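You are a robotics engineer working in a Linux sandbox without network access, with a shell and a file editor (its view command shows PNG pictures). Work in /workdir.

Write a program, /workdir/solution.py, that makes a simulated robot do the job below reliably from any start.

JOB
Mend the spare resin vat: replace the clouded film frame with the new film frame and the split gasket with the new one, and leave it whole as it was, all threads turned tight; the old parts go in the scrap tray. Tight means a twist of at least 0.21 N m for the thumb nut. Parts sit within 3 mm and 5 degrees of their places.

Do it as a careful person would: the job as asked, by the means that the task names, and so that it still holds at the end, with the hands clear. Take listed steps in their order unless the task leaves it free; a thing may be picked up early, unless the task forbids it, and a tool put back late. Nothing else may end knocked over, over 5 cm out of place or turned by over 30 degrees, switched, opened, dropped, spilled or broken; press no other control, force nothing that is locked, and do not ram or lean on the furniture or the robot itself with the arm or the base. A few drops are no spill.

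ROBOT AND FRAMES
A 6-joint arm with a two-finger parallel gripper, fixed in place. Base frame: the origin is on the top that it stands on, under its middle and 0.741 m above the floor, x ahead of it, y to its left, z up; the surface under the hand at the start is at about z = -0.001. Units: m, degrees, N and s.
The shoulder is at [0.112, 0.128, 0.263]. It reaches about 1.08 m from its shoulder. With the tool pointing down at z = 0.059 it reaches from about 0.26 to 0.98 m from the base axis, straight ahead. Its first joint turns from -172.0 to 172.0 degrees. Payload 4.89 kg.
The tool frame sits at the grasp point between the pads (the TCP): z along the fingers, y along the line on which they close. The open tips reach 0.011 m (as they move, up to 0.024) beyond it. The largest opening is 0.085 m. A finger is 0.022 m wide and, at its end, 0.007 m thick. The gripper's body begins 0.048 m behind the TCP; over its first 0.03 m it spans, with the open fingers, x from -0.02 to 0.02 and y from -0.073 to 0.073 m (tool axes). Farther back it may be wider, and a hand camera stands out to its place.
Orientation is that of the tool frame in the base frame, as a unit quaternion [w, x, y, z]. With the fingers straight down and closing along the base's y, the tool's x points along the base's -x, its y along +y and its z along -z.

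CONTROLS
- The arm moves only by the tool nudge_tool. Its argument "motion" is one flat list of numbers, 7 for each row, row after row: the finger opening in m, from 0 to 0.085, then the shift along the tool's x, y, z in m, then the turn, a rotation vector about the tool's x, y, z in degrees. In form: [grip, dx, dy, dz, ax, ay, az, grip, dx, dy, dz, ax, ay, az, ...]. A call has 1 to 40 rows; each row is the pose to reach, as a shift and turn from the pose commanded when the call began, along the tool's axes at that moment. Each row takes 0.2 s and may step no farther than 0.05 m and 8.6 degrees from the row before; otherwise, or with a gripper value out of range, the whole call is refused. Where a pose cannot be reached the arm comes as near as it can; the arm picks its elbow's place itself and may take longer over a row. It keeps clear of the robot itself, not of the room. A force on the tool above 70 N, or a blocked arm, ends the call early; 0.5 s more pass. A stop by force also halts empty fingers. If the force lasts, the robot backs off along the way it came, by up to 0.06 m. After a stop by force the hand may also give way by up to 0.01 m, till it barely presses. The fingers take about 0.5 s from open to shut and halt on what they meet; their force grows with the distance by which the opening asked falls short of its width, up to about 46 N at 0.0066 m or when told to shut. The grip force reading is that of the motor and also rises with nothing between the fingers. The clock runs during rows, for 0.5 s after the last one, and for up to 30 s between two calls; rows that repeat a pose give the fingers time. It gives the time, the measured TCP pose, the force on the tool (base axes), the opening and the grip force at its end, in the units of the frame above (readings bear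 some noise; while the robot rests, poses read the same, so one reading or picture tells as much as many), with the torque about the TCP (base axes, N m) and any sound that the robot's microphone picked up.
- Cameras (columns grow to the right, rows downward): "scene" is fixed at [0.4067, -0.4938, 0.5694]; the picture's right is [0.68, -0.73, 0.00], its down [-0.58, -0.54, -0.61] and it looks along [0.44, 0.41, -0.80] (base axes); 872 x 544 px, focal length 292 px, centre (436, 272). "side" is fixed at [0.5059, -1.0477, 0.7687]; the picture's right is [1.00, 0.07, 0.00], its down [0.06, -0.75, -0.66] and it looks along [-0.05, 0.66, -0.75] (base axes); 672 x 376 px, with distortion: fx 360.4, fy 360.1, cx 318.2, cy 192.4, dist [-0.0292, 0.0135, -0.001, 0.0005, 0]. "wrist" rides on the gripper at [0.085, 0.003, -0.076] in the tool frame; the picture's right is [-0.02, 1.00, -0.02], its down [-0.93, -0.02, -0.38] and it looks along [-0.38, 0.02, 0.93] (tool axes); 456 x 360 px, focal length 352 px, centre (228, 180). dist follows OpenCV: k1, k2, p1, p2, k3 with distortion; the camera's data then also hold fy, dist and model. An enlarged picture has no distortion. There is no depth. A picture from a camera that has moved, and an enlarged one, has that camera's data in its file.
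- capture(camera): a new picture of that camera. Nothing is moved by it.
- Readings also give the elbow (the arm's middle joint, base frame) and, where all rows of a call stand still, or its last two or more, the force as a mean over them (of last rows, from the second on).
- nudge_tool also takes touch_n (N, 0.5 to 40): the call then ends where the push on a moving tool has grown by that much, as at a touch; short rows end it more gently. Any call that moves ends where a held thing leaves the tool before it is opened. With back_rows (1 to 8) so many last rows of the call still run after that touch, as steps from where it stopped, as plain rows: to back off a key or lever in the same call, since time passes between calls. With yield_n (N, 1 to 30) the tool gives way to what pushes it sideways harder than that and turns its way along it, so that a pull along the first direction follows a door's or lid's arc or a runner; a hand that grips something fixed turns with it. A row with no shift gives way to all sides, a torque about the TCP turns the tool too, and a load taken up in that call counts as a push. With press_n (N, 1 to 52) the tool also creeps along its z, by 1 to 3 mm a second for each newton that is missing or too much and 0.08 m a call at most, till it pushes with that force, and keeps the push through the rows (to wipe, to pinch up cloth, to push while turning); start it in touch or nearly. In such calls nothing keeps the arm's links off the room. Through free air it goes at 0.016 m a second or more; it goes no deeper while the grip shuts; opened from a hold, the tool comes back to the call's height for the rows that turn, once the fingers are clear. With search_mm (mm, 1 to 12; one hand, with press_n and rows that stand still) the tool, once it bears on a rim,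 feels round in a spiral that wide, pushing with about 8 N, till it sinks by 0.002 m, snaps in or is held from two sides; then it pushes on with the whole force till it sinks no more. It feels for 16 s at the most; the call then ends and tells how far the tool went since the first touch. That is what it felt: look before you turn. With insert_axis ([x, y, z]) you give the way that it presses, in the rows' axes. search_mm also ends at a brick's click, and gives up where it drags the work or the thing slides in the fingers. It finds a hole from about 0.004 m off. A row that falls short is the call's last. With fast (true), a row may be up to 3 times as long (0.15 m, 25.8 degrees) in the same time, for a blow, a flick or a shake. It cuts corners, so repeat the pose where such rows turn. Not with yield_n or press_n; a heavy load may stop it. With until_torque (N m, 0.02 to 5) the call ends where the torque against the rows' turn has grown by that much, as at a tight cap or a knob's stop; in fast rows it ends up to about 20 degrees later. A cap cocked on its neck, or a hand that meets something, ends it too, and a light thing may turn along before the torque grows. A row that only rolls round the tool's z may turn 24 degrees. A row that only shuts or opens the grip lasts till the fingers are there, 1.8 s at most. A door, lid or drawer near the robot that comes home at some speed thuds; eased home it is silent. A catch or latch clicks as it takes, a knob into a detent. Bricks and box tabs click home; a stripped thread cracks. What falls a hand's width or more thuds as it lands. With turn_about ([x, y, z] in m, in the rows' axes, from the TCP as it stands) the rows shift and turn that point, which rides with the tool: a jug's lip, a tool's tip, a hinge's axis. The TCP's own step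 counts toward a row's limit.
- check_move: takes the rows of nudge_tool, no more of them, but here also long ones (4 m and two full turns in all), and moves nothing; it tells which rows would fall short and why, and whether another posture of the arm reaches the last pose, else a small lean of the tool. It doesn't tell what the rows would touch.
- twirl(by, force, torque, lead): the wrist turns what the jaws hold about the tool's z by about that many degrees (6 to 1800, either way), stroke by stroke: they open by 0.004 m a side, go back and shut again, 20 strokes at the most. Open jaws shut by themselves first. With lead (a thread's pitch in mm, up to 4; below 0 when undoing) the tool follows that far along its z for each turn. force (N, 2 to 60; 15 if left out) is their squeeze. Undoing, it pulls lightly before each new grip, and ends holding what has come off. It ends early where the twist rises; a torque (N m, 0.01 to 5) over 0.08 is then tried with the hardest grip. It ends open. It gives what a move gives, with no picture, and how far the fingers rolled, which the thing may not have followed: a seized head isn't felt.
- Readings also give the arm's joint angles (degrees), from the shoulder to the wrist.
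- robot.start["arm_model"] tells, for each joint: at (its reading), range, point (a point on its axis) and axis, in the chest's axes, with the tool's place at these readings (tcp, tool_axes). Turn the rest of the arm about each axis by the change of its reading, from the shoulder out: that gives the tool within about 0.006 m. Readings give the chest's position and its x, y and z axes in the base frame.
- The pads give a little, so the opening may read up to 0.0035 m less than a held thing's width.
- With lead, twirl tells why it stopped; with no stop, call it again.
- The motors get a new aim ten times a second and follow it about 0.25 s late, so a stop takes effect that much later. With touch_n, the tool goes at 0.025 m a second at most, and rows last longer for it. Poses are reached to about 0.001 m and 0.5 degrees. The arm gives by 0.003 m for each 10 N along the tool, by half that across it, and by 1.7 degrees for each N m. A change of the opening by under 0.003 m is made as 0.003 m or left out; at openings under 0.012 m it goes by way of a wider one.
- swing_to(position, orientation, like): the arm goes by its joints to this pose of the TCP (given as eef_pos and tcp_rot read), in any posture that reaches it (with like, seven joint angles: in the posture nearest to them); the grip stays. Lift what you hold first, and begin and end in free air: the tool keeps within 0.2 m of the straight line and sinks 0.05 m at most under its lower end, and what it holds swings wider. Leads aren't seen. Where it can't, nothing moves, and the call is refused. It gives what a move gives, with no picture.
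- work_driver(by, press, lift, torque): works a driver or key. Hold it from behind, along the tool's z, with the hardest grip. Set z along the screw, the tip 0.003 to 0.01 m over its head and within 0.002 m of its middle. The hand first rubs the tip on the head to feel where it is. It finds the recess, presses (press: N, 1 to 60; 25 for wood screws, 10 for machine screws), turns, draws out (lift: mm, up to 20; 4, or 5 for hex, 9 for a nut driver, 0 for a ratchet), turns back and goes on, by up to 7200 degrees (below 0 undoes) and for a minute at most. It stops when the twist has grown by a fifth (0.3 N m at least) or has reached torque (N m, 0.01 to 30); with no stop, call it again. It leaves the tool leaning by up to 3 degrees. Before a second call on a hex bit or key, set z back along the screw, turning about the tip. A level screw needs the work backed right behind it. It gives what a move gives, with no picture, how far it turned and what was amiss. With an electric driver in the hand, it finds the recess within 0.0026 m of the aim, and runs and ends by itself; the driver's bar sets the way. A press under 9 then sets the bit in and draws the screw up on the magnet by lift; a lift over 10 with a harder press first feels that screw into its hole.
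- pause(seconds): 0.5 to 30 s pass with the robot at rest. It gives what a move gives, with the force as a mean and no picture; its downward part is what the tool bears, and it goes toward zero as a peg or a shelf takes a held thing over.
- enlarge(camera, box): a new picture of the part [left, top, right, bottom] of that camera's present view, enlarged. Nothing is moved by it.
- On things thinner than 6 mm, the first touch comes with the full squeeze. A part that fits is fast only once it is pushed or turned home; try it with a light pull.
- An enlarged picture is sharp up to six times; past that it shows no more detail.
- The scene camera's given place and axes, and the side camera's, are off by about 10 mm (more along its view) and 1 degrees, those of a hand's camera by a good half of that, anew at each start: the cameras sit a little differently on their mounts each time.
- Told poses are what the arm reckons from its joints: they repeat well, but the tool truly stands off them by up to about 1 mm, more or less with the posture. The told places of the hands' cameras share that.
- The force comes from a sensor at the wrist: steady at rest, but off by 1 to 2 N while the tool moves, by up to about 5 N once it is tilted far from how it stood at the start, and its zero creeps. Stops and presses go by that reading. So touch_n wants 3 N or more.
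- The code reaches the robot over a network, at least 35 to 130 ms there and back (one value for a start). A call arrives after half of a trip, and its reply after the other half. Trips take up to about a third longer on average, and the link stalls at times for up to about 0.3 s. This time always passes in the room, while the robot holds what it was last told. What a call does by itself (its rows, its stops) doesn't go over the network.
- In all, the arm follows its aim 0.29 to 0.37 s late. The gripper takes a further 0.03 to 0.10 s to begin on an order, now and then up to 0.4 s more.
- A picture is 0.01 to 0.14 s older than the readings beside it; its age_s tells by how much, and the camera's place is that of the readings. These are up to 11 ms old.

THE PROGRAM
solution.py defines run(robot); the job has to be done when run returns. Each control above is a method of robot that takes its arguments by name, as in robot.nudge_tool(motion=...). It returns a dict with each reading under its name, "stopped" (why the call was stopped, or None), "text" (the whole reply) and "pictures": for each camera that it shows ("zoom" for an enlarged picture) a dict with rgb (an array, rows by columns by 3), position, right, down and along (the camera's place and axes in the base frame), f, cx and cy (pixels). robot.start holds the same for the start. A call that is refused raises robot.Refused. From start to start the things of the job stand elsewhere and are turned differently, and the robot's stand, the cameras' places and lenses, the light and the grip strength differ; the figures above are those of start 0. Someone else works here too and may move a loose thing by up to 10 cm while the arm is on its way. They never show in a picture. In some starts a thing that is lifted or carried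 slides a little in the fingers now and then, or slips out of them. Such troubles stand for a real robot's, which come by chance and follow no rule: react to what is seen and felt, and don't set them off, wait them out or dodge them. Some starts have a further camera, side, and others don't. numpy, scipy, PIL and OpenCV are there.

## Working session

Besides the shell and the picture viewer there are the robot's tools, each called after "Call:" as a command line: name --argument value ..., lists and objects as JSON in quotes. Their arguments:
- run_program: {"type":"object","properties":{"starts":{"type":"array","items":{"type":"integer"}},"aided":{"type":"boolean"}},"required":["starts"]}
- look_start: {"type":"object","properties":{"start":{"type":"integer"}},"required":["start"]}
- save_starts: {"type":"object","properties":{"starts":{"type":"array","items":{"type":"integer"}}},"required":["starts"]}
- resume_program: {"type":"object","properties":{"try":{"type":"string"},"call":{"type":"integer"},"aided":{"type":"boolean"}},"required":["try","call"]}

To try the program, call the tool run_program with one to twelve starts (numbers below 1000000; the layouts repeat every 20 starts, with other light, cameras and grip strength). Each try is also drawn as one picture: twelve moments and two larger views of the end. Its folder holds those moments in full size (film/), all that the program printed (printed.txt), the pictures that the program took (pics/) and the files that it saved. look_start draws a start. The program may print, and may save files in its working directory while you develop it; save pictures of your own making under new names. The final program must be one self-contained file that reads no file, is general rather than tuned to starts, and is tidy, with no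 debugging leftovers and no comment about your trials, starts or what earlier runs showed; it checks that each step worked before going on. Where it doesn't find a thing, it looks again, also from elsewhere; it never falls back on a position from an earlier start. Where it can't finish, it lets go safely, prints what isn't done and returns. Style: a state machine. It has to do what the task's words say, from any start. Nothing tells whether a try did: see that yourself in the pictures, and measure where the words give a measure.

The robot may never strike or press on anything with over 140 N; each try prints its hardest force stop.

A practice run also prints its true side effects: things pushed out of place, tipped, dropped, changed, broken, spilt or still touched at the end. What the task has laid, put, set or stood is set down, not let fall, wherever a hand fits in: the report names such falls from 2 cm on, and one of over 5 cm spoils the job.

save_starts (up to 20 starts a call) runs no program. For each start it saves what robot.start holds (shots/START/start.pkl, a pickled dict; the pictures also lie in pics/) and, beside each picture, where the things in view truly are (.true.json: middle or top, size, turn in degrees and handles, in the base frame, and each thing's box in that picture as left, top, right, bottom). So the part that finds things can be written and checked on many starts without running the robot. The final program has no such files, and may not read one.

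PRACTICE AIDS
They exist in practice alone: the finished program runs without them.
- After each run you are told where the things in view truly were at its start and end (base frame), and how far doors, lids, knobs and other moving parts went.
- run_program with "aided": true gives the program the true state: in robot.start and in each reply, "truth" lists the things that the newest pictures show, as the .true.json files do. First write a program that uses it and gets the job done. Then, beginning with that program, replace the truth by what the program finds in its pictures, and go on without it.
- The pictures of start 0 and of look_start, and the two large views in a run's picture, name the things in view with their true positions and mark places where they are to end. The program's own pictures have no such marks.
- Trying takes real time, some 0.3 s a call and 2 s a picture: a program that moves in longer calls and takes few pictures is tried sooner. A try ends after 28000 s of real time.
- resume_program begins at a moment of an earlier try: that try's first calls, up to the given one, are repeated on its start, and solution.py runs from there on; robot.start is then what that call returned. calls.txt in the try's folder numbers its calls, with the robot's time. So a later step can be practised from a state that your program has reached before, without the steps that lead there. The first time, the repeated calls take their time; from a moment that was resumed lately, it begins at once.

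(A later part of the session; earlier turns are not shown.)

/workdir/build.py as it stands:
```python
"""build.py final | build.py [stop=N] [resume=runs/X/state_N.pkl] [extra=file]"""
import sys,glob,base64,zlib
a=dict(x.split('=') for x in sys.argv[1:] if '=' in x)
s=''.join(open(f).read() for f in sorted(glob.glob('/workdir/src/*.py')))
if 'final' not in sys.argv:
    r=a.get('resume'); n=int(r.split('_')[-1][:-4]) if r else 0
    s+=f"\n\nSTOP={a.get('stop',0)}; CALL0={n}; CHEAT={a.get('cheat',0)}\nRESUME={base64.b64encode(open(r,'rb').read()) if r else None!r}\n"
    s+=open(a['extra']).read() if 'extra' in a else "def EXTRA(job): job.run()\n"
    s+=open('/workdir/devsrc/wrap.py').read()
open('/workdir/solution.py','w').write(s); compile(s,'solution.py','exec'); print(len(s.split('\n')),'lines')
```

```bash
cd /workdir && cat src/e_job.py; cat devsrc/wrap.py
```

```text
# ---------------------------------------------------------------------------- hand

THREAD_PITCH = 0.001
TIGHT = 0.35


class Hand:
    """Takes, carries, sets down and turns the parts."""

    def __init__(self, arm, bench):
        self.arm, self.bench = arm, bench
        self.held = self.grip = None

    def grips(self, part, holds=None):
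        """The ways to hold a part, as (cost, pose of the tool in the part's frame)."""
        x, y, z = part.hold
        yaws, leans = ((0, 90, 180, 270), [0]) if part.shape.round else ((0, 180), (0, 12, -12, 24, 32))
        options = []
        for hold, yaw, lean in itertools.product(holds or {(x, y, z), (-x, -y, z)}, yaws, leans):
            tip = self.bench.scale * np.array(hold) + UP * 0.011 * np.sin(np.radians(abs(lean)))
            options.append((abs(lean) / 10, level(tip, yaw) @ HAND_DOWN @ pose(turn=(0, lean, 0)) @ pose(-UP * FINGERTIP)))
        return options

    def load(self, part, grip):
        return apply(inverse(grip), self.bench.scale * part.shape.points[::2])

    def aloft(self, place):
        """A part's pose, raised till it passes over the vat."""
        return raised(place, max(0.01, self.bench.table + 0.08 * self.bench.scale - place[2, 3]))

    def way_down(self, part, goal):
        """The poses by which a part nears a place: from above, or sideways under the robot's stand."""
        hover, outline = self.aloft(goal), self.bench.scale * part.shape.points
        asides = (pose(0.01 * step * outward(goal)) for step in itertools.count())
        aside = next(shift for shift in asides if STAND.query(apply(shift @ hover, outline))[0].min() > 0.022)
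        if not aside[:3, 3].any():
            return [hover]
        low = raised(goal, (STAND.mins[2] + self.bench.table + TRAY.height) / 2 - goal[2, 3])
        return [aside @ hover, aside @ low, low]

    def plan(self, part, goals, grips=None, near=None):
        """The grip and the goal, out of (cost, pose) options, that suit the arm best.

        With near, the fingers should end close to that place.
        """
        def strain(way, grip):
            rooms = [self.bench.room([other], apply(way[-1] @ grip, [fingers])).min() for other in others]
            crowding = sum(set(np.clip(0.025 - np.array(rooms), 0, 0.025)))
            return 200 * crowding + max(self.arm.strain(place @ grip, self.load(part, grip)) for place in way)

        def feasible(way, grip):
            return self.arm.route(way[0] @ grip, further=[place @ grip for place in way[1:]])
        others = [other for other in self.bench.parts if other is not part]
        fingers = lattice([0], np.array([1, -1]) * (part.thickness / 2 + 0.008), [FINGERTIP])
        way_up = [self.aloft(part.place), part.place]
        grips = cheapest((cost + strain(way_up, grip), grip) for cost, grip in grips or self.grips(part))
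        ways = [(cost, self.way_down(part, goal) + [goal]) for cost, goal in goals]
        options = [(cost + extra + strain(way, grip) + (0 if near is None else 40 * apart(way[-1] @ grip, near)),
                    grip, way) for cost, grip in grips for extra, way in ways]
        for _, grip, way in cheapest(options)[:12]:
            if (self.held or feasible(way_up, grip)) and feasible(way, grip):
                return grip, way[-1]
        raise Setback(f"there is no way to move the {part.name}")

    def take(self, part, grip, slack=0.003):
        """Close the fingers on a part."""
        arm, tool = self.arm, part.place @ grip
        arm.opening = self.bench.scale * part.thickness + 0.01
        arm.travel(self.aloft(part.place) @ grip)
        arm.go(part.place @ pose(UP * min(0.03, arm.aim[2, 3] - tool[2, 3])) @ grip)
        if arm.feel(tool, 6) and arm.pose[2, 3] > tool[2, 3] + slack:
            raise Setback(f"the fingers met something on their way to the {part.name}")
        if abs(arm.grip(0) - self.bench.scale * part.thickness) > 0.003:
            raise Setback(f"the fingers did not get the {part.name}")

    def lift(self, part, grip):
        """Draw a gripped part up, clear of everything; one that is cocked on the studs is set straight."""
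        arm, bench = self.arm, self.bench
        place = arm.aim @ inverse(grip)
        if part in bench.stack and not part.shape.round and tilt_of(inverse(bench.carrier.place) @ place) > 3:
            place[:3, :3] = bench.same_way(bench.carrier.place, place)[:3, :3]
            arm.follow(line(arm.aim, place @ grip, turn_step=2))
        rise = self.aloft(place)[2, 3] - place[2, 3]
        if arm.feel(place @ pose(UP * rise) @ grip, 10 if part is bench.body else 7):
            arm.feel(place @ grip, 10)
            raise Setback(f"the {part.name} is held fast")
        self.held, self.grip = part, grip
        for group in (bench.stack, bench.spares):
            if part in group:
                group.remove(part)

    def carry(self, goal):
        hover, *way = self.way_down(self.held, goal)
        self.arm.travel(hover @ self.grip, self.load(self.held, self.grip))
        for place in way:
            if self.arm.feel(place @ self.grip, 5):
                raise Setback(f"something is in the way of the {self.held.name}")
        if not self.holding():
            raise Setback(f"the {self.held.name} slipped out")

    def holding(self):
        return self.held is not None and self.arm.width > 0.5 * self.held.thickness

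    def lower(self, goal):
        """Lower the held part till it bears on something. Returns how far above the goal that is."""
        tool = goal @ self.grip
        if not self.arm.feel(raised(tool, -0.008), 7 if self.held is self.bench.body else 4, 0.0095):
            raise Setback(f"there is nothing under the {self.held.name}")
        return self.arm.pose[2, 3] - tool[2, 3]

    def set_down(self, goal):
        self.carry(goal)
        if self.lower(goal) > (0.024 if self.held in self.bench.worn else 0.014):
            raise Setback(f"something is in the way of the {self.held.name}")
        self.held.place = goal
        self.let_go()

    def insert(self, goal, slack):
        """Lower the held part into its seat, feeling for the way in if it stops short."""
        self.carry(goal)
        for attempt in range(3):
            if attempt:
                down = [float(value) for value in -self.arm.aim[2, :3]]
                self.arm.follow([self.arm.aim] * 3, press_n=4, search_mm=5, insert_axis=down)
            if self.lower(goal) < slack:
                self.held.place = goal
                return
        raise Setback(f"the {self.held.name} does not go into its seat")

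    def let_go(self):
        """Open the fingers a little and draw them up."""
        arm, self.held = self.arm, None
        arm.grip(min(WIDE_OPEN, max(arm.opening, arm.width + 0.011)))
        height = self.bench.table + 0.085 * self.bench.scale + FINGERTIP
        arm.go(raised(arm.aim, max(0, height - arm.aim[2, 3])), 0.025)

    def drag(self, part, goal):
        """Tip the vat up on one foot, by its body or its bare carrier, and slide it to the goal."""
        bench, arm = self.bench, self.arm
        start, seat = bench.flat(bench.carrier.place), pose(bench.scale * np.array(part.seat))
        feet = bench.scale * FEET
        if bench.spares:
            tracks = np.array([apply(at, feet) for at in [start] + line(start, goal, 0.01)])
            feet = feet[np.argsort(-bench.room_from(bench.spares, tracks).min(axis=0))]
        foot = feet[0]
        depth = 0.008 if part is bench.body and foot[0] * foot[1] < 0 else part.hold[2]
        hold = (-0.045 * np.sign(foot[0]), -part.hold[1] * np.sign(foot[1]), depth)
        axis = unit(np.cross(hold - foot, UP))
        tip = pose(foot, axis * (16 if bench.trapped() else 3)) @ pose(-foot)
        grips = [(cost + max(arm.strain(at @ tip @ seat @ grip) for at in (start, goal)), grip)
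                 for cost, grip in self.grips(part, [hold])]
        grip, _ = self.plan(part, [(0, goal @ seat)], grips)
        self.take(part, grip, 0.007)
        for at in (start, goal):
            arm.follow(line(arm.aim, at @ tip @ seat @ grip, 0.007, 2))
        for tool in line(arm.aim, goal @ seat @ grip, 0.004, 2):
            if arm.reading["contact_force"][2] < 3:
                arm.follow([tool])
        bench.set_vat(goal)
        self.let_go()

    def swing(self):
        """The ends of the widest roll of the wrist that keeps the hand off the obstacles."""
        rolls = np.linspace(-ROLL_LIMIT, ROLL_LIMIT, 29)
        gaps = np.array([self.arm.gap(self.arm.aim @ yawed(roll - self.arm.roll)) for roll in rolls])
        runs, _ = ndimage.label(gaps >= min(0.012, np.median(gaps) - 0.001))
        return rolls[runs == 1 + np.argmax(np.bincount(runs)[1:])][[0, -1]]

    def regrip(self, nut, roll):
        """Open, roll the wrist and take the nut again."""
        arm, width = self.arm, self.bench.scale * nut.thickness
        arm.grip(width + 0.011)
        arm.roll_to(roll)
        arm.opening = 0
        arm.go(pose((nut.place[:3, 3] - arm.aim[:3, 3]) * (1, 1, 0)) @ arm.aim)
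        if abs(arm.width - width) > 0.003:
            raise Setback("the fingers lost the thumb nut")

    def on_thread(self):
        """Tell by a light pull whether the gripped nut is on its thread."""
        arm, start = self.arm, self.arm.aim
        before = arm.force()[2]
        arm.go(raised(start, 0.0025))
        if before - arm.force()[2] < 2.5:
            return False
        arm.go(start)
        return True

    def unscrew(self, nut):
        low, high = self.swing()
        for _ in range(int(12 * 360 / (high - low))):
            self.regrip(nut, high)
            self.arm.roll_to(low, THREAD_PITCH)
            if not self.on_thread():
                return
        raise Setback("the thumb nut does not come off")

    def start_thread(self, nut):
        """Give the held nut, set on its stud, a quarter turn under a light push."""
        arm, (low, high) = self.arm, self.swing()
        arm.roll_to(max(low, min(arm.roll, high - 90)))
        arm.roll_to(min(high, arm.roll + 90), step=12, press_n=3)
        if not self.on_thread():
            raise Setback("the thumb nut does not take the thread")
        nut.place, self.held = arm.pose @ inverse(self.grip), None
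        self.bench.stack.append(nut)

    def screw_down(self, nut):
        low, high = self.swing()
        for _ in range(int(12 * 360 / (high - low))):
            self.regrip(nut, low)
            if self.arm.roll_to(high, THREAD_PITCH, until_torque=0.15) and self.tighten(nut, low, high):
                return
        raise Setback("the thumb nut does not get tight")

    def tighten(self, nut, low, high):
        """Turn a seated nut in small steps. Returns whether the twist got as high as wanted."""
        self.regrip(nut, low)
        firm = 0
        for roll in np.arange(low + 8, high, 8):
            self.arm.roll_to(roll, THREAD_PITCH, 5)
            firm += self.arm.twist > TIGHT
            if firm == 3:
                return True
        return False


# ---------------------------------------------------------------------------- job

class Job:
    """The state machine. A state that meets a setback tidies up, and is entered again."""

    ATTEMPTS = 5

    def __init__(self, robot):
        self.robot = robot
        self.arm = Arm(robot)
        self.bench = bench = Bench(robot, self.arm)
        self.hand = Hand(self.arm, bench)
        self.home = None
        self.states = [
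            ("look the bench over", self.survey),
            ("take the cover off", self.take_off, bench.cover),
            ("stand the vat free", self.free_vat, bench.body),
            ("take the first nut off", self.take_off, bench.nuts[0]),
            ("take the second nut off", self.take_off, bench.nuts[1]),
            ("take the body off", self.take_off, bench.body),
            ("scrap the split gasket", self.scrap, bench.old_gasket),
            ("scrap the clouded frame", self.scrap, bench.old_frame),
            ("free the new parts", self.free_vat, bench.carrier),
            ("fit the new frame", self.put_on, bench.new_frame),
            ("fit the new gasket", self.put_on, bench.new_gasket),
            ("fit the body", self.put_on, bench.body),
            ("tighten the first nut", self.screw_on, bench.nuts[0]),
            ("tighten the second nut", self.screw_on, bench.nuts[1]),
            ("put the vat back", self.return_vat),
            ("fit the cover", self.put_on, bench.cover)]
        self.state = 0

    def run(self):
        failures = 0
        while self.state < len(self.states):
            _, action, *arguments = self.states[self.state]
            try:
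                if failures:
                    self.recover()
                action(*arguments)
                self.state, failures = self.state + 1, 0
            except (Setback, self.robot.Refused) as trouble:
                failures += 1
                if failures == self.ATTEMPTS:
                    self.give_up(trouble)
                    return
        print("The vat is mended.")

    def recover(self):
        """Get the hand empty and clear; a part that is still held is laid elsewhere on the table."""
        hand, part = self.hand, self.hand.held
        if part:
            part.place = self.bench.flat(self.arm.pose @ inverse(hand.grip))
        if hand.holding():
            places = [option for option in self.parking(part) if apart(option[1], part.place) > 0.03]
            hand.lift(part, hand.grip)
            hand.set_down(hand.plan(part, places, [(0, hand.grip)])[1])
        else:
            hand.let_go()
            if part:
                self.bench.find(part)

    def give_up(self, trouble):
        with suppress(Setback, self.robot.Refused):
            self.recover()
        with suppress(Setback, self.robot.Refused):
            if self.hand.holding():
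                self.hand.lower(self.bench.flat(self.arm.aim @ inverse(self.hand.grip)))
                self.hand.let_go()
        print(f"Stopped: {trouble}. Not done: {', '.join(s[0] for s in self.states[self.state:])}.")

    # -- where things can go

    def workable(self, carrier):
        """Whether the arm can turn both nuts of a vat that stands there."""
        return all(min(self.arm.strain(self.hand.aloft(self.bench.seat(nut, carrier)) @ grip)
                       for _, grip in self.hand.grips(nut)) < 1 for nut in self.bench.nuts)

    def work_place(self):
        """Where the vat has to go to be worked on, or None if it can stay."""
        bench = self.bench
        if not bench.trapped() and self.workable(bench.carrier.place):
            return None
        loose = [part for part in bench.parts if part not in bench.stack]
        places = bench.free_places(bench.carrier, loose, 0.018, (0, 3, -3, 7, -7, 15, -15, 30, -30))
        return next((place for _, place in places if self.workable(place)), None)

    def neighbours(self, part):
        """What a parked part has to keep off: the other parts, the vat's way and a place for its body."""
        bench = self.bench
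        others = [other for other in bench.parts if other is not part]
        for place in (self.work_place(), self.home if part is bench.cover else None):
            if place is not None:
                others += [replace(bench.carrier, place=at) for at in line(bench.flat(bench.carrier.place), place)]
        if part is not bench.body and bench.body in bench.stack and bench.spares:
            others += [replace(bench.body, place=place) for _, place in self.parking(bench.body)[:1]]
        return others

    def parked(self, part):
        outline = apply(part.place, self.bench.scale * part.shape.points[None])
        return self.bench.room(self.neighbours(part), outline).min() > 0.002

    def parking(self, part):
        """Where a part that comes off the vat can go, as (cost, pose)."""
        bench, others = self.bench, self.neighbours(part)
        if part in bench.worn:
            slots = [bench.tray @ yawed(side) @ level((0, 0.0615 * bench.scale, 0.003), turn)
                     for side in (0, 90, 180, 270) for turn in (0, 180)]
            return [(400 * max(0, 0.11 - min(apart(slot, other.place) for other in others))
                     + 300 * max(0, 0.02 - bench.tray_margin(part, slot)), slot) for slot in slots]
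        if part.shape.round:
            return [(cost, place @ yawed(turn)) for cost, place in bench.free_places(part, others, 0.03, [0])
                    for turn in range(0, 360, 45)]
        return bench.free_places(part, others, 0.032, (0, 20, -20, 40, -40, 65, -65, 90))

    # -- the states

    def survey(self):
        self.arm.opening = WIDE_OPEN
        self.arm.go(within_reach(raised(self.arm.aim, max(0, 0.42 - self.arm.aim[2, 3]))))
        self.bench.survey()

    def take_off(self, part):
        bench, hand = self.bench, self.hand
        if self.parked(part):
            return
        for _, place in self.parking(part)[:1]:
            bench.check_room(place)
        if part in bench.stack:
            bench.find_vat()
        if part not in bench.stack or part in bench.nuts:
            bench.find(part)
        if part in bench.nuts and part in bench.stack:
            grip, _ = hand.plan(part, [(0, part.place)])
            hand.take(part, grip)
            hand.unscrew(part)
            part.place = self.arm.aim @ inverse(grip)
            hand.lift(part, grip)
            _, goal = hand.plan(part, self.parking(part), [(0, grip)])
        else:
            grip, goal = hand.plan(part, self.parking(part))
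            hand.take(part, grip)
            hand.lift(part, grip)
        hand.set_down(goal)

    def free_vat(self, handle):
        bench = self.bench
        goal = self.work_place()
        if goal is not None:
            bench.find_vat()
            if self.home is None:
                self.home = bench.flat(bench.carrier.place)
            trapped = bench.trapped()
            self.hand.drag(handle, goal)
            bench.find_vat()
            for part in trapped:
                bench.find(part)
        if not self.workable(bench.carrier.place):
            raise Setback("the vat is out of reach")
        if handle is bench.carrier and bench.trapped():
            raise Setback(f"the {bench.trapped()[0].name} is stuck under the carrier")

    def scrap(self, part):
        bench, hand = self.bench, self.hand
        if bench.in_tray(part):
            return
        if part in bench.stack:
            bench.find_vat()
        else:
            bench.find(part)
        grip, goal = hand.plan(part, self.parking(part), near=bench.tray)
        hand.take(part, grip)
        hand.lift(part, grip)
        hand.set_down(goal)
        if not bench.in_tray(part):
            raise Setback(f"the {part.name} is not in the tray")

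    def fetch(self, part):
        """Pick a loose part up. Returns the pose in which it is to go on the vat."""
        bench, hand = self.bench, self.hand
        if bench.overlaps_vat(part):
            self.take_off(part)
        bench.find_vat()
        bench.find(part)
        turns = range(0, 360, 90 if part.shape.round else 180)
        grip, goal = hand.plan(part, [(20 * (turn > 0 and part in (bench.body, bench.cover)), bench.seat(part) @ yawed(turn))
                                      for turn in turns])
        hand.take(part, grip)
        hand.lift(part, grip)
        return goal

    def put_on(self, part):
        bench = self.bench
        self.hand.insert(self.fetch(part), 0.002 if part is bench.cover else 0.012)
        self.hand.let_go()
        bench.find(part)
        if bench.off_seat(part) > 0.004:
            raise Setback(f"the {part.name} is not in its seat")
        bench.stack.append(part)

    def screw_on(self, nut):
        bench, hand = self.bench, self.hand
        if nut in bench.stack:
            bench.find_vat()
            bench.find(nut)
            hand.take(nut, hand.plan(nut, [(0, nut.place)])[0])
        else:
            hand.insert(raised(self.fetch(nut), 0.007 * bench.scale), 0.003)
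            hand.start_thread(nut)
        hand.screw_down(nut)
        hand.let_go()

    def return_vat(self):
        bench = self.bench

        def at_home(place):
            return apart(place, self.home) < 0.035 and abs(wrap(yaw_of(place) - yaw_of(self.home))) < 20
        if self.home is not None and not at_home(bench.carrier.place):
            bench.find_vat()
            self.hand.drag(bench.body, self.home)
            bench.find_vat()


def run(robot):
    Job(robot).run()


# ===== development wrapper (not part of the final program)
import pickle, base64, time, traceback, io
np.set_printoptions(suppress=True, precision=4, linewidth=200)
_L = open('log.txt', 'w', buffering=1); _T = {}; _S = {'n': CALL0, 'clock': 0}
def log(*a): print(f"[{_S['n']} {_S['clock']:.0f}s]", *a, file=_L)
def _p(f): return None if f is None else f"({f[0,3]*1000:.1f},{f[1,3]*1000:.1f},{f[2,3]*1000:.1f} y{yaw_of(f):.1f} t{min(tilt_of(f),180-tilt_of(f)):.1f})"
class Spy:
    def __init__(s, r): s._r = r; s.start = r.start; s.Refused = r.Refused
    def __getattr__(s, k):
        f = getattr(s._r, k)
        def g(**kw):
            _S['n'] += 1
            try: r = f(**kw)
            except s._r.Refused as e: log('REFUSED', k, e); raise
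            _S['clock'] = r.get('clock', _S['clock'])
            if r.get('truth') and k == 'capture':
                for n in {t['name'] for t in r['truth']}: _T[n] = [t for t in r['truth'] if t['name'] == n]
            if k in ('nudge_tool', 'pause'):
                o = {a: b for a, b in kw.items() if a not in ('motion', 'insert_axis')}
                extra = [l for l in r['text'].split('\n') if l.split(':')[0] not in ('clock','eef_pos','tcp_rot','contact_force','mean force','wrist_torque','width','grip_force','joint angles','elbow','chest position','chest axes') and not l.startswith(('stopped', 'joints allow'))]
                log('    .', k[0], len(kw.get('motion', ())) // 7, o or '', r['eef_pos'], 'j6', r['joint angles'][-1], 'F', r.get('mean force', r['contact_force']), 'T', r['wrist_torque'], 'w', r['width'], (r['stopped'] or '')[:70], ' '.join(extra)[:200])
            if k == 'check_move' and r.get('would fall short'): log('    short', str(r['would fall short'])[:160])
            return r
        return g
_N = {'carrier': 'vat carrier', 'clouded frame': 'clouded film frame', 'new frame': 'new film frame'}
def _err(b, part):
    ts = [t for t in _T.get(_N.get(part.name, part.name), []) if 'centre' in t]
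    if not ts: return ''
    c = apply(part.place, (0, 0, b.scale * part.shape.height / 2)); t = min(ts, key=lambda t: np.linalg.norm(c - t['centre']))
    return f"ERR {((c - t['centre']) * 1000).round(1)} yaw {wrap(yaw_of(part.place) - t['yaw'], 180):.1f} truetilt {t['tilt']}"
def _hook(cls, name, after=None, before=None):
    f = getattr(cls, name) if isinstance(cls, type) else globals()[name]
    def g(*a, **k):
        if before: before(*a)
        try: r = f(*a, **k)
        except Setback as e:
            if cls is Job: log('SETBACK', name, e); _S.setdefault('sb', []).append(f"{_S['n']}:{str(e)[:50]}")
            raise
        if after: after(r, *a)
        return r
    g.__name__ = name
    if isinstance(cls, type): setattr(cls, name, g)
    else: globals()[name] = g
_CL = {c.__name__: c for c in (Job, Arm, Bench, Hand, Part, Shape, Solid, View)}
_SH = {k: v for k, v in list(globals().items()) if isinstance(v, Shape)}
class _P(pickle.Pickler):
    def persistent_id(s, o):
        if isinstance(o, Spy): return 'robot'
        if isinstance(o, type) and _CL.get(o.__name__) is o: return o.__name__
        if isinstance(o, Shape): return [k for k, v in _SH.items() if v is o][0]
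def _state(job, *a):
    log('STATE', job.states[job.state][0]); _P(open(f"state_{_S['n']}.pkl", 'wb')).dump(job)
for _n in ('survey', 'take_off', 'free_vat', 'scrap', 'put_on', 'screw_on', 'return_vat', 'inspect'):
    if hasattr(Job, _n): _hook(Job, _n, before=_state)
_hook(Job, 'recover', before=lambda *a: log('RECOVER'))
_hook(Bench, 'find', lambda r, b, p: log(' found', p.name, _p(p.place), _err(b, p)))
_hook(Bench, 'find_tray', lambda r, b: log(' tray', _p(b.tray), _T.get('scrap tray')))
_hook(Bench, 'survey', lambda r, b: log(' survey s', round(b.scale, 4), 'table', round(b.table, 4), 'E', _p(b.mount_error), 'leaflet', len(b.leaflet) and b.leaflet.mean(0), [(t['centre'], t['size']) for t in _T.get('leaflet', [])], [(t['size'], t['foot_top_z']) for t in _T.get('new gasket', [])], *[f"\n      {p.name} {_p(p.place)} {_err(b, p)}" for p in (b.carrier, b.cover, *b.spares)]))
_hook(Hand, 'plan', lambda r, h, p, *a: log(' plan', p.name, 'grip', _p(r[0]), 'goal', _p(r[1]), 'strain', [round(h.arm.strain(x @ r[0]), 2) for x in (p.place, r[1])]))
_hook(Hand, 'lower', lambda r, h, g: log(' lowered', h.held.name, round(r * 1000, 1)))
_hook(Hand, 'swing', lambda r, h: log(' swing', r))
_hook(None, 'fit', lambda r, sh, s, f, vs, *a: log('   fit', sh.colour, len(vs), _p(r[0]), 'scale', r[1][:2], 'sup', round(r[3], 2)))
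_hook(None, 'spot', lambda r, sh, *a: log('   spot', sh.colour, [(round(float(x), 2), _p(f)) for x, f in r[:2]]))
_match = Bench.match
def _m(b, part, views, radius, heights, free=()):
    r = _match(b, part, views, radius, heights, free)
    ts = [t for t in _T.get(_N.get(part.name, part.name), []) if 'centre' in t]
    c = apply(part.place, (0, 0, b.scale * part.shape.height / 2)); t = min(ts, key=lambda t: np.linalg.norm(c - t['centre'])) if ts else None
    pickle.dump(dict(i=b.parts.index(part), places=[p.place for p in b.parts], stack=[b.parts.index(p) for p in b.stack], scale=b.scale, table=b.table, radius=radius, heights=heights, free=free, truth=t,
        views=[(v.rgb.astype(np.float16), v.valid.astype(np.uint8), v.frame, v.lens) for v in views]), open(f"case_{_S['n']}.pkl", 'wb'))
    if CHEAT and t and not free and np.linalg.norm(c - t['centre']) < 0.02 and (r is None or np.linalg.norm((apply(r, (0, 0, b.scale * part.shape.height / 2)) - t['centre'])[:2]) > 0.004):
        log('CHEAT', part.name); _S.setdefault('sb', []).append(f"{_S['n']}:CHEAT {part.name}")
        return pose((t['centre'] - c) * [1, 1, 0]) @ part.place @ yawed(0 if part.shape.round else wrap(t['yaw'] - yaw_of(part.place), 180))
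    return r
Bench.match = _m
def run(robot):
    spy = Spy(robot)
    class U(pickle.Unpickler):
        def persistent_load(s, k): return spy if k == 'robot' else _CL.get(k) or _SH[k]
    try:
        job = U(io.BytesIO(base64.b64decode(RESUME))).load() if RESUME else Job(spy)
        if STOP: job.states = job.states[:STOP]
        EXTRA(job)
    except Exception:
        log(traceback.format_exc()); print(traceback.format_exc()[-400:])
    print(_S.get('sb', ''))
```

```bash
cd /workdir && python3 build.py
```

```text
1509 lines
```

Call:
run_program --starts '[52,42,43,45,46,48,49,51,53,55,56,59]' --aided false

```text
start 52: the program ran to its end; ended at 1625 s after 1219 calls; force stops 0; side effects: the hand isn't clear of spare vat nut1; picture: runs/033_start52/film.png
truly, at the start (base frame, m): vat carrier middle [0.183, 0.399, 0.036], turned 60.0 degrees; new film frame middle [0.129, 0.284, 0.015], turned 64.0 degrees; new gasket middle [-0.006, 0.352, 0.011], turned 60.0 degrees; vat body middle [0.182, 0.399, 0.038], turned 60.0 degrees; dust cover middle [0.18, 0.401, 0.061], turned 60.0 degrees; thumb nut middle [0.135, 0.322, 0.065], turned 24.0 degrees; thumb nut middle [0.227, 0.478, 0.064], turned -63.0 degrees; clouded film frame middle [0.183, 0.399, 0.026], turned 60.0 degrees; split gasket middle [0.183, 0.399, 0.029], turned 60.0 degrees; scrap tray top [0.449, 0.762, 0.004], turned 37.0 degrees
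truly, at the end (base frame, m): vat carrier middle [0.229, 0.516, 0.031], turned 81.0 degrees; new film frame middle [0.229, 0.516, 0.021], turned -98.0 degrees; new gasket middle [0.229, 0.516, 0.024], turned 81.0 degrees; vat body middle [0.229, 0.516, 0.033], turned 82.0 degrees; dust cover middle [-0.139, 0.423, 0.013], turned 81.0 degrees; thumb nut middle [0.227, 0.656, 0.009], turned -114.0 degrees; thumb nut middle [0.242, 0.606, 0.066], turned 59.0 degrees; clouded film frame middle [0.41, 0.813, 0.015], turned 37.0 degrees; split gasket middle [0.488, 0.717, 0.015], turned 37.0 degrees; scrap tray top [0.45, 0.763, 0.004], turned 37.0 degrees; leaflet middle [0.083, 0.824, 0.128], turned 59.0 degrees; scrap tray middle [0.45, 0.763, 0.016], turned 37.0 degrees
Stopped: the thumb nut is held fast. Not done: tighten the first nut, tighten the second nut, put the vat back, fit the cover.
['235:the thumb nut is held fast', '285:the thumb nut is held fast', '368:the thumb nut is held fast', '458:the thumb nut is held fast', '503:the thumb nut is held fast', '554:the thumb nut is held fast', '591:the thumb nut is held fast', '657:there is nothing under the vat body', '802:the new frame is stuck under the carrier', '820:stopped in row 9: the held thing left the tool; th', '917:stopped in row 17: the held thing left the tool; t', '1158:the thumb nut does not go into its seat', '1198:the thumb nut does not go into its seat', '1201:the thumb nut is held fast', '1206:the thumb nut is held fast', '1210:the thumb nut is held fast', '1215:the thumb nut is held fast']

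start 42: the program ran to its end; ended at 1095 s after 807 calls; force stops 0; side effects: none; picture: runs/033_start42/film.png
truly, at the start (base frame, m): vat carrier middle [0.287, 0.6, 0.025], turned -99.0 degrees; new film frame middle [0.339, 0.765, 0.004], turned -111.0 degrees; new gasket middle [0.479, 0.71, 0.004], turned -111.0 degrees; vat body middle [0.287, 0.6, 0.027], turned -99.0 degrees; dust cover middle [0.287, 0.599, 0.051], turned -99.0 degrees; thumb nut middle [0.301, 0.686, 0.054], turned -99.0 degrees; thumb nut middle [0.273, 0.512, 0.052], turned 57.0 degrees; clouded film frame middle [0.287, 0.6, 0.016], turned -99.0 degrees; split gasket middle [0.287, 0.6, 0.019], turned -99.0 degrees; scrap tray top [0.051, 0.353, -0.002], turned -139.0 degrees; leaflet middle [0.44, 0.318, 0.118], turned -123.0 degrees
truly, at the end (base frame, m): vat carrier middle [0.286, 0.6, 0.024], turned -98.0 degrees; new film frame middle [0.287, 0.6, 0.015], turned -98.0 degrees; new gasket middle [0.286, 0.601, 0.017], turned -98.0 degrees; vat body middle [0.286, 0.6, 0.026], turned -98.0 degrees; dust cover middle [0.287, 0.6, 0.049], turned -98.0 degrees; thumb nut middle [0.298, 0.688, 0.051], turned -66.0 degrees; thumb nut middle [0.273, 0.513, 0.051], turned 136.0 degrees; clouded film frame middle [0.092, 0.305, 0.008], turned -138.0 degrees; split gasket middle [0.012, 0.397, 0.008], turned 41.0 degrees; scrap tray top [0.051, 0.353, -0.002], turned -139.0 degrees; leaflet middle [0.44, 0.318, 0.118], turned -123.0 degrees; scrap tray middle [0.051, 0.353, 0.01], turned -139.0 degrees
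The vat is mended.

start 43: the program ran to its end; ended at 1339 s after 857 calls; force stops 0; side effects: none; picture: runs/033_start43/film.png
truly, at the start (base frame, m): vat carrier middle [0.518, 0.028, 0.03], turned 10.0 degrees; new film frame middle [0.372, 0.051, 0.009], turned 3.0 degrees; new gasket middle [0.363, 0.201, 0.009], turned 3.0 degrees; vat body middle [0.518, 0.028, 0.032], turned 10.0 degrees; dust cover middle [0.518, 0.028, 0.056], turned 10.0 degrees; thumb nut middle [0.428, 0.013, 0.06], turned 167.0 degrees; thumb nut middle [0.608, 0.044, 0.059], turned -29.0 degrees; clouded film frame middle [0.518, 0.028, 0.02], turned 10.0 degrees; split gasket middle [0.518, 0.028, 0.023], turned 10.0 degrees; scrap tray top [0.879, 0.179, 0.002], turned 4.0 degrees
truly, at the end (base frame, m): vat carrier middle [0.518, 0.026, 0.029], turned 10.0 degrees; new film frame middle [0.518, 0.026, 0.019], turned 10.0 degrees; new gasket middle [0.519, 0.026, 0.022], turned 10.0 degrees; vat body middle [0.519, 0.027, 0.031], turned 10.0 degrees; dust cover middle [0.519, 0.027, 0.055], turned 10.0 degrees; thumb nut middle [0.428, 0.01, 0.057], turned 97.0 degrees; thumb nut middle [0.608, 0.042, 0.057], turned -157.0 degrees; clouded film frame middle [0.885, 0.117, 0.012], turned 4.0 degrees; split gasket middle [0.876, 0.241, 0.012], turned 4.0 degrees; scrap tray top [0.88, 0.179, 0.002], turned 4.0 degrees; leaflet middle [0.431, 0.396, 0.138], turned -2.0 degrees
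The vat is mended.
['515:stopped in row 9: the held thing left the tool; th', '538:the fingers did not get the thumb nut', '669:the thumb nut does not take the thread', '815:the dust cover does not go into its seat']

start 45: the program ran to its end; ended at 1119 s after 785 calls; force stops 0; side effects: none; picture: runs/033_start45/film.png
truly, at the start (base frame, m): vat carrier middle [0.501, -0.125, 0.024], turned -9.0 degrees; new film frame middle [0.344, -0.032, 0.004], turned -7.0 degrees; new gasket middle [0.363, 0.117, 0.004], turned -7.0 degrees; vat body middle [0.501, -0.125, 0.026], turned -9.0 degrees; dust cover middle [0.502, -0.125, 0.049], turned -9.0 degrees; thumb nut middle [0.416, -0.111, 0.053], turned -43.0 degrees; thumb nut middle [0.587, -0.138, 0.05], turned -9.0 degrees; clouded film frame middle [0.501, -0.125, 0.015], turned -9.0 degrees; split gasket middle [0.501, -0.125, 0.018], turned -9.0 degrees; scrap tray top [0.863, -0.032, -0.003], turned 4.0 degrees; scrap tray middle [0.863, -0.032, 0.009], turned 4.0 degrees
truly, at the end (base frame, m): vat carrier middle [0.5, -0.125, 0.023], turned -9.0 degrees; new film frame middle [0.5, -0.126, 0.014], turned -9.0 degrees; new gasket middle [0.499, -0.125, 0.017], turned 171.0 degrees; vat body middle [0.5, -0.125, 0.025], turned -9.0 degrees; dust cover middle [0.5, -0.125, 0.048], turned -9.0 degrees; thumb nut middle [0.414, -0.112, 0.05], turned 169.0 degrees; thumb nut middle [0.586, -0.139, 0.05], turned 92.0 degrees; clouded film frame middle [0.868, -0.09, 0.008], turned -176.0 degrees; split gasket middle [0.86, 0.028, 0.008], turned 4.0 degrees; scrap tray top [0.863, -0.032, -0.003], turned 4.0 degrees; scrap tray middle [0.863, -0.032, 0.009], turned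 4.0 degrees; leaflet middle [0.655, 0.295, 0.131], turned -7.0 degrees
The vat is mended.
['432:stopped in row 22: the held thing left the tool; t', '500:stopped in row 13: the held thing left the tool; t']

start 46: the program ran to its end; ended at 1046 s after 701 calls; force stops 0; side effects: none; picture: runs/033_start46/film.png
truly, at the start (base frame, m): vat carrier middle [0.633, 0.363, 0.023], turned -137.0 degrees; new film frame middle [0.853, 0.51, 0.003], turned -170.0 degrees; new gasket middle [0.878, 0.362, 0.003], turned -170.0 degrees; vat body middle [0.633, 0.363, 0.025], turned -137.0 degrees; dust cover middle [0.633, 0.363, 0.048], turned -137.0 degrees; thumb nut middle [0.698, 0.424, 0.05], turned -137.0 degrees; thumb nut middle [0.569, 0.301, 0.05], turned -5.0 degrees; clouded film frame middle [0.633, 0.363, 0.013], turned -137.0 degrees; split gasket middle [0.633, 0.363, 0.016], turned -137.0 degrees; scrap tray top [0.252, 0.314, -0.004], turned 177.0 degrees; scrap tray middle [0.252, 0.314, 0.007], turned 177.0 degrees
truly, at the end (base frame, m): vat carrier middle [0.633, 0.362, 0.023], turned -137.0 degrees; new film frame middle [0.634, 0.362, 0.013], turned -137.0 degrees; new gasket middle [0.633, 0.363, 0.016], turned -137.0 degrees; vat body middle [0.634, 0.362, 0.025], turned -137.0 degrees; dust cover middle [0.635, 0.362, 0.048], turned -137.0 degrees; thumb nut middle [0.698, 0.423, 0.05], turned -14.0 degrees; thumb nut middle [0.568, 0.302, 0.05], turned 133.0 degrees; clouded film frame middle [0.256, 0.375, 0.007], turned -3.0 degrees; split gasket middle [0.249, 0.252, 0.007], turned -3.0 degrees; scrap tray top [0.252, 0.314, -0.004], turned 177.0 degrees; leaflet middle [0.682, 0.086, 0.123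], turned -152.0 degrees; scrap tray middle [0.252, 0.314, 0.007], turned 177.0 degrees
The vat is mended.

start 48: the program ran to its end; ended at 1183 s after 786 calls; force stops 0; side effects: none; picture: runs/033_start48/film.png
truly, at the start (base frame, m): vat carrier middle [0.283, -0.506, 0.022], turned -48.0 degrees; new film frame middle [0.216, -0.326, 0.001], turned -44.0 degrees; new gasket middle [0.32, -0.218, 0.001], turned -44.0 degrees; vat body middle [0.283, -0.506, 0.024], turned -48.0 degrees; dust cover middle [0.283, -0.507, 0.047], turned -48.0 degrees; thumb nut middle [0.224, -0.443, 0.05], turned 112.0 degrees; thumb nut middle [0.342, -0.571, 0.048], turned -48.0 degrees; clouded film frame middle [0.283, -0.506, 0.013], turned -48.0 degrees; split gasket middle [0.283, -0.506, 0.016], turned -48.0 degrees; scrap tray top [0.574, -0.627, -0.005], turned -32.0 degrees; leaflet middle [0.616, -0.206, 0.124], turned -33.0 degrees
truly, at the end (base frame, m): vat carrier middle [0.283, -0.506, 0.02], turned -47.0 degrees; new film frame middle [0.283, -0.506, 0.011], turned -47.0 degrees; new gasket middle [0.283, -0.506, 0.014], turned -47.0 degrees; vat body middle [0.283, -0.507, 0.022], turned -47.0 degrees; dust cover middle [0.282, -0.506, 0.045], turned -47.0 degrees; thumb nut middle [0.223, -0.442, 0.047], turned 96.0 degrees; thumb nut middle [0.342, -0.569, 0.047], turned -61.0 degrees; clouded film frame middle [0.607, -0.576, 0.005], turned -32.0 degrees; split gasket middle [0.543, -0.678, 0.005], turned -32.0 degrees; scrap tray top [0.574, -0.627, -0.005], turned -32.0 degrees; scrap tray middle [0.574, -0.627, 0.005], turned -32.0 degrees; leaflet middle [0.616, -0.206, 0.124], turned -33.0 degrees
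The vat is mended.
['458:the new gasket is not in its seat']

start 49: the program ran to its end; ended at 1095 s after 732 calls; force stops 0; side effects: none; picture: runs/033_start49/film.png
truly, at the start (base frame, m): vat carrier middle [0.768, 0.007, 0.023], turned 154.0 degrees; new film frame middle [0.884, -0.065, 0.003], turned 162.0 degrees; new gasket middle [0.856, -0.204, 0.003], turned 172.0 degrees; vat body middle [0.768, 0.007, 0.025], turned 154.0 degrees; dust cover middle [0.767, 0.007, 0.048], turned 154.0 degrees; thumb nut middle [0.845, -0.031, 0.05], turned -60.0 degrees; thumb nut middle [0.689, 0.045, 0.05], turned 75.0 degrees; clouded film frame middle [0.768, 0.007, 0.014], turned 154.0 degrees; split gasket middle [0.768, 0.007, 0.017], turned 154.0 degrees; scrap tray top [0.397, -0.065, -0.004], turned -98.0 degrees
truly, at the end (base frame, m): vat carrier middle [0.767, 0.008, 0.022], turned 154.0 degrees; new film frame middle [0.767, 0.008, 0.013], turned -26.0 degrees; new gasket middle [0.767, 0.007, 0.016], turned 154.0 degrees; vat body middle [0.767, 0.007, 0.024], turned 154.0 degrees; dust cover middle [0.767, 0.006, 0.047], turned 154.0 degrees; thumb nut middle [0.845, -0.03, 0.049], turned -3.0 degrees; thumb nut middle [0.689, 0.046, 0.049], turned 76.0 degrees; clouded film frame middle [0.455, -0.073, 0.006], turned -98.0 degrees; split gasket middle [0.336, -0.058, 0.006], turned 83.0 degrees; scrap tray top [0.396, -0.065, -0.004], turned -98.0 degrees; scrap tray middle [0.396, -0.065, 0.007], turned -98.0 degrees
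The vat is mended.
['321:stopped in row 10: the held thing left the tool; t']

start 51: the program ran to its end; ended at 1175 s after 728 calls; force stops 0; side effects: none; picture: runs/033_start51/film.png
truly, at the start (base frame, m): vat carrier middle [0.323, 0.08, 0.039], turned -28.0 degrees; new film frame middle [0.312, 0.129, 0.01], turned 10.0 degrees; new gasket middle [0.287, 0.277, 0.01], turned 9.0 degrees; vat body middle [0.324, 0.08, 0.043], turned -27.0 degrees; dust cover middle [0.325, 0.081, 0.067], turned -28.0 degrees; thumb nut middle [0.242, 0.125, 0.066], turned 35.0 degrees; thumb nut middle [0.404, 0.039, 0.072], turned -28.0 degrees; clouded film frame middle [0.324, 0.079, 0.031], turned -27.0 degrees; split gasket middle [0.324, 0.079, 0.034], turned -27.0 degrees; scrap tray top [0.817, 0.278, 0.003], turned -5.0 degrees; leaflet middle [0.43, 0.536, 0.141], turned 11.0 degrees
truly, at the end (base frame, m): vat carrier middle [0.325, 0.079, 0.03], turned -28.0 degrees; new film frame middle [0.325, 0.078, 0.021], turned -28.0 degrees; new gasket middle [0.326, 0.079, 0.024], turned -28.0 degrees; vat body middle [0.324, 0.078, 0.032], turned -28.0 degrees; dust cover middle [0.325, 0.078, 0.057], turned -28.0 degrees; thumb nut middle [0.243, 0.121, 0.059], turned 103.0 degrees; thumb nut middle [0.406, 0.036, 0.059], turned 77.0 degrees; clouded film frame middle [0.821, 0.343, 0.014], turned 175.0 degrees; split gasket middle [0.812, 0.215, 0.014], turned -5.0 degrees; scrap tray top [0.817, 0.278, 0.003], turned -5.0 degrees
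The vat is mended.

start 53: the program ran to its end; ended at 1010 s after 681 calls; force stops 0; side effects: none; picture: runs/033_start53/film.png
truly, at the start (base frame, m): vat carrier middle [0.16, -0.665, 0.029], turned 119.0 degrees; new film frame middle [0.239, -0.873, 0.009], turned 99.0 degrees; new gasket middle [0.091, -0.895, 0.009], turned 99.0 degrees; vat body middle [0.16, -0.665, 0.031], turned 119.0 degrees; dust cover middle [0.16, -0.665, 0.054], turned 119.0 degrees; thumb nut middle [0.204, -0.742, 0.057], turned 108.0 degrees; thumb nut middle [0.117, -0.587, 0.057], turned 155.0 degrees; clouded film frame middle [0.16, -0.665, 0.02], turned 119.0 degrees; split gasket middle [0.16, -0.665, 0.022], turned 119.0 degrees; scrap tray top [0.182, -0.282, 0.003], turned 99.0 degrees; scrap tray middle [0.182, -0.282, 0.014], turned 99.0 degrees; leaflet middle [-0.127, -0.573, 0.133], turned 98.0 degrees
truly, at the end (base frame, m): vat carrier middle [0.16, -0.664, 0.029], turned 118.0 degrees; new film frame middle [0.16, -0.664, 0.02], turned -62.0 degrees; new gasket middle [0.159, -0.664, 0.022], turned 118.0 degrees; vat body middle [0.16, -0.663, 0.031], turned 118.0 degrees; dust cover middle [0.159, -0.663, 0.054], turned 118.0 degrees; thumb nut middle [0.202, -0.742, 0.056], turned -74.0 degrees; thumb nut middle [0.118, -0.586, 0.056], turned -126.0 degrees; clouded film frame middle [0.243, -0.269, 0.03], turned -80.0 degrees; split gasket middle [0.193, -0.354, 0.013], turned 8.0 degrees; scrap tray top [0.183, -0.291, 0.003], turned 98.0 degrees; leaflet middle [-0.127, -0.573, 0.133], turned 98.0 degrees; scrap tray middle [0.183, -0.291, 0.013], turned 98.0 degrees
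The vat is mended.

start 55: the program ran to its end; ended at 154 s after 128 calls; force stops 0; side effects: none; picture: runs/033_start55/film.png
truly, at the start (base frame, m): vat carrier middle [0.359, -0.758, 0.037], turned 94.0 degrees; new film frame middle [0.3, -0.806, 0.008], turned 99.0 degrees; new gasket middle [0.152, -0.83, 0.008], turned 99.0 degrees; vat body middle [0.359, -0.759, 0.041], turned 94.0 degrees; dust cover middle [0.359, -0.757, 0.066], turned 94.0 degrees; thumb nut middle [0.366, -0.851, 0.076], turned 24.0 degrees; thumb nut middle [0.353, -0.661, 0.06], turned -178.0 degrees; clouded film frame middle [0.359, -0.76, 0.028], turned 94.0 degrees; split gasket middle [0.359, -0.759, 0.031], turned 94.0 degrees; scrap tray top [0.262, -0.444, 0.001], turned -56.0 degrees; scrap tray middle [0.262, -0.444, 0.012], turned -56.0 degrees
truly, at the end (base frame, m): vat carrier middle [0.359, -0.758, 0.037], turned 94.0 degrees; new film frame middle [0.3, -0.806, 0.008], turned 99.0 degrees; new gasket middle [0.152, -0.83, 0.008], turned 99.0 degrees; vat body middle [0.359, -0.759, 0.041], turned 94.0 degrees; dust cover middle [0.359, -0.757, 0.066], turned 94.0 degrees; thumb nut middle [0.366, -0.851, 0.076], turned 24.0 degrees; thumb nut middle [0.353, -0.661, 0.06], turned -178.0 degrees; clouded film frame middle [0.359, -0.76, 0.028], turned 94.0 degrees; split gasket middle [0.359, -0.759, 0.031], turned 94.0 degrees; scrap tray top [0.262, -0.444, 0.001], turned -56.0 degrees; scrap tray middle [0.262, -0.444, 0.012], turned -56.0 degrees
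Stopped: there is no way to move the dust cover. Not done: take the cover off, stand the vat free, take the first nut off, take the second nut off, take the body off, scrap the split gasket, scrap the clouded frame, free the new parts, fit the new frame, fit the new gasket, fit the body, tighten the first nut, tighten the second nut, put the vat back, fit the cover.
['78:there is no way to move the dust cover', '90:there is no way to move the dust cover', '102:there is no way to move the dust cover', '114:there is no way to move the dust cover', '126:there is no way to move the dust cover']

start 56: the program ran to its end; ended at 1040 s after 731 calls; force stops 0; side effects: none; picture: runs/033_start56/film.png
truly, at the start (base frame, m): vat carrier middle [0.11, 0.731, 0.031], turned -121.0 degrees; new film frame middle [0.263, 0.953, 0.01], turned -133.0 degrees; new gasket middle [0.372, 0.85, 0.01], turned -133.0 degrees; vat body middle [0.11, 0.731, 0.034], turned -121.0 degrees; dust cover middle [0.11, 0.731, 0.059], turned -121.0 degrees; thumb nut middle [0.16, 0.812, 0.062], turned -142.0 degrees; thumb nut middle [0.061, 0.649, 0.061], turned -121.0 degrees; clouded film frame middle [0.11, 0.731, 0.021], turned -121.0 degrees; split gasket middle [0.11, 0.731, 0.024], turned -121.0 degrees; scrap tray top [0.002, 0.372, 0.003], turned -127.0 degrees; leaflet middle [0.435, 0.549, 0.133], turned -121.0 degrees; scrap tray middle [0.002, 0.372, 0.014], turned -127.0 degrees
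truly, at the end (base frame, m): vat carrier middle [0.111, 0.73, 0.031], turned -121.0 degrees; new film frame middle [0.112, 0.73, 0.021], turned -121.0 degrees; new gasket middle [0.111, 0.731, 0.024], turned -121.0 degrees; vat body middle [0.111, 0.729, 0.033], turned -121.0 degrees; dust cover middle [0.111, 0.73, 0.059], turned -121.0 degrees; thumb nut middle [0.16, 0.811, 0.061], turned 143.0 degrees; thumb nut middle [0.061, 0.649, 0.061], turned 131.0 degrees; clouded film frame middle [-0.05, 0.411, 0.014], turned -127.0 degrees; split gasket middle [0.056, 0.332, 0.014], turned -127.0 degrees; scrap tray top [0.002, 0.372, 0.003], turned -127.0 degrees; leaflet middle [0.435, 0.549, 0.133], turned -121.0 degrees; scrap tray middle [0.002, 0.372, 0.014], turned -127.0 degrees
The vat is mended.

start 59: the program ran to its end; ended at 938 s after 614 calls; force stops 0; side effects: none; picture: runs/033_start59/film.png
truly, at the start (base frame, m): vat carrier middle [0.395, -0.533, 0.028], turned 103.0 degrees; new film frame middle [0.443, -0.802, 0.008], turned 91.0 degrees; new gasket middle [0.293, -0.805, 0.008], turned 91.0 degrees; vat body middle [0.395, -0.533, 0.03], turned 103.0 degrees; dust cover middle [0.395, -0.533, 0.054], turned 103.0 degrees; thumb nut middle [0.416, -0.621, 0.057], turned 175.0 degrees; thumb nut middle [0.373, -0.444, 0.057], turned 30.0 degrees; clouded film frame middle [0.395, -0.533, 0.018], turned 103.0 degrees; split gasket middle [0.395, -0.533, 0.021], turned 103.0 degrees; scrap tray top [0.244, -0.228, 0.001], turned 101.0 degrees; leaflet middle [-0.044, -0.56, 0.13], turned 96.0 degrees; scrap tray middle [0.244, -0.228, 0.011], turned 101.0 degrees
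truly, at the end (base frame, m): vat carrier middle [0.394, -0.533, 0.028], turned 103.0 degrees; new film frame middle [0.394, -0.533, 0.018], turned 103.0 degrees; new gasket middle [0.394, -0.533, 0.021], turned 103.0 degrees; vat body middle [0.394, -0.533, 0.03], turned 103.0 degrees; dust cover middle [0.394, -0.533, 0.054], turned 104.0 degrees; thumb nut middle [0.415, -0.621, 0.056], turned -107.0 degrees; thumb nut middle [0.373, -0.444, 0.056], turned 130.0 degrees; clouded film frame middle [0.233, -0.168, 0.011], turned 11.0 degrees; split gasket middle [0.256, -0.291, 0.011], turned 11.0 degrees; scrap tray top [0.244, -0.228, 0.001], turned 101.0 degrees; scrap tray middle [0.244, -0.228, 0.011], turned 101.0 degrees
The vat is mended.
```

```bash
cd /workdir && cp -r src src_033; ./lf 033_start55 0 92 | cut -c1-260 | tail -50
```

```text
[0 0s] STATE look the bench over
[68 64s] survey s 1.0721 table -0.0042 E (3.0,-3.9,-13.2 y0.2 t0.8) leaflet [-0.0517 -0.6287 0.1431] [] [] 
 carrier (359.8,-761.4,4.6 y94.0 t4.8) 
 dust cover (359.7,-757.5,50.5 y94.0 t4.8) 
 new frame (300.5,-805.7,-4.2 y99.4 t0.0) 
 new gasket (152.1,-829.7,-4.2 y99.3 t0.0) 
[68 64s] STATE take the cover off
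[78 82s] found dust cover (359.9,-757.4,49.9 y94.0 t4.3) 
[78 82s] SETBACK take_off there is no way to move the dust cover
[78 82s] RECOVER
[80 84s] STATE take the cover off
[90 99s] found dust cover (359.8,-757.5,50.2 y94.0 t4.3) 
[90 99s] SETBACK take_off there is no way to move the dust cover
[90 99s] RECOVER
[92 102s] STATE take the cover off
```

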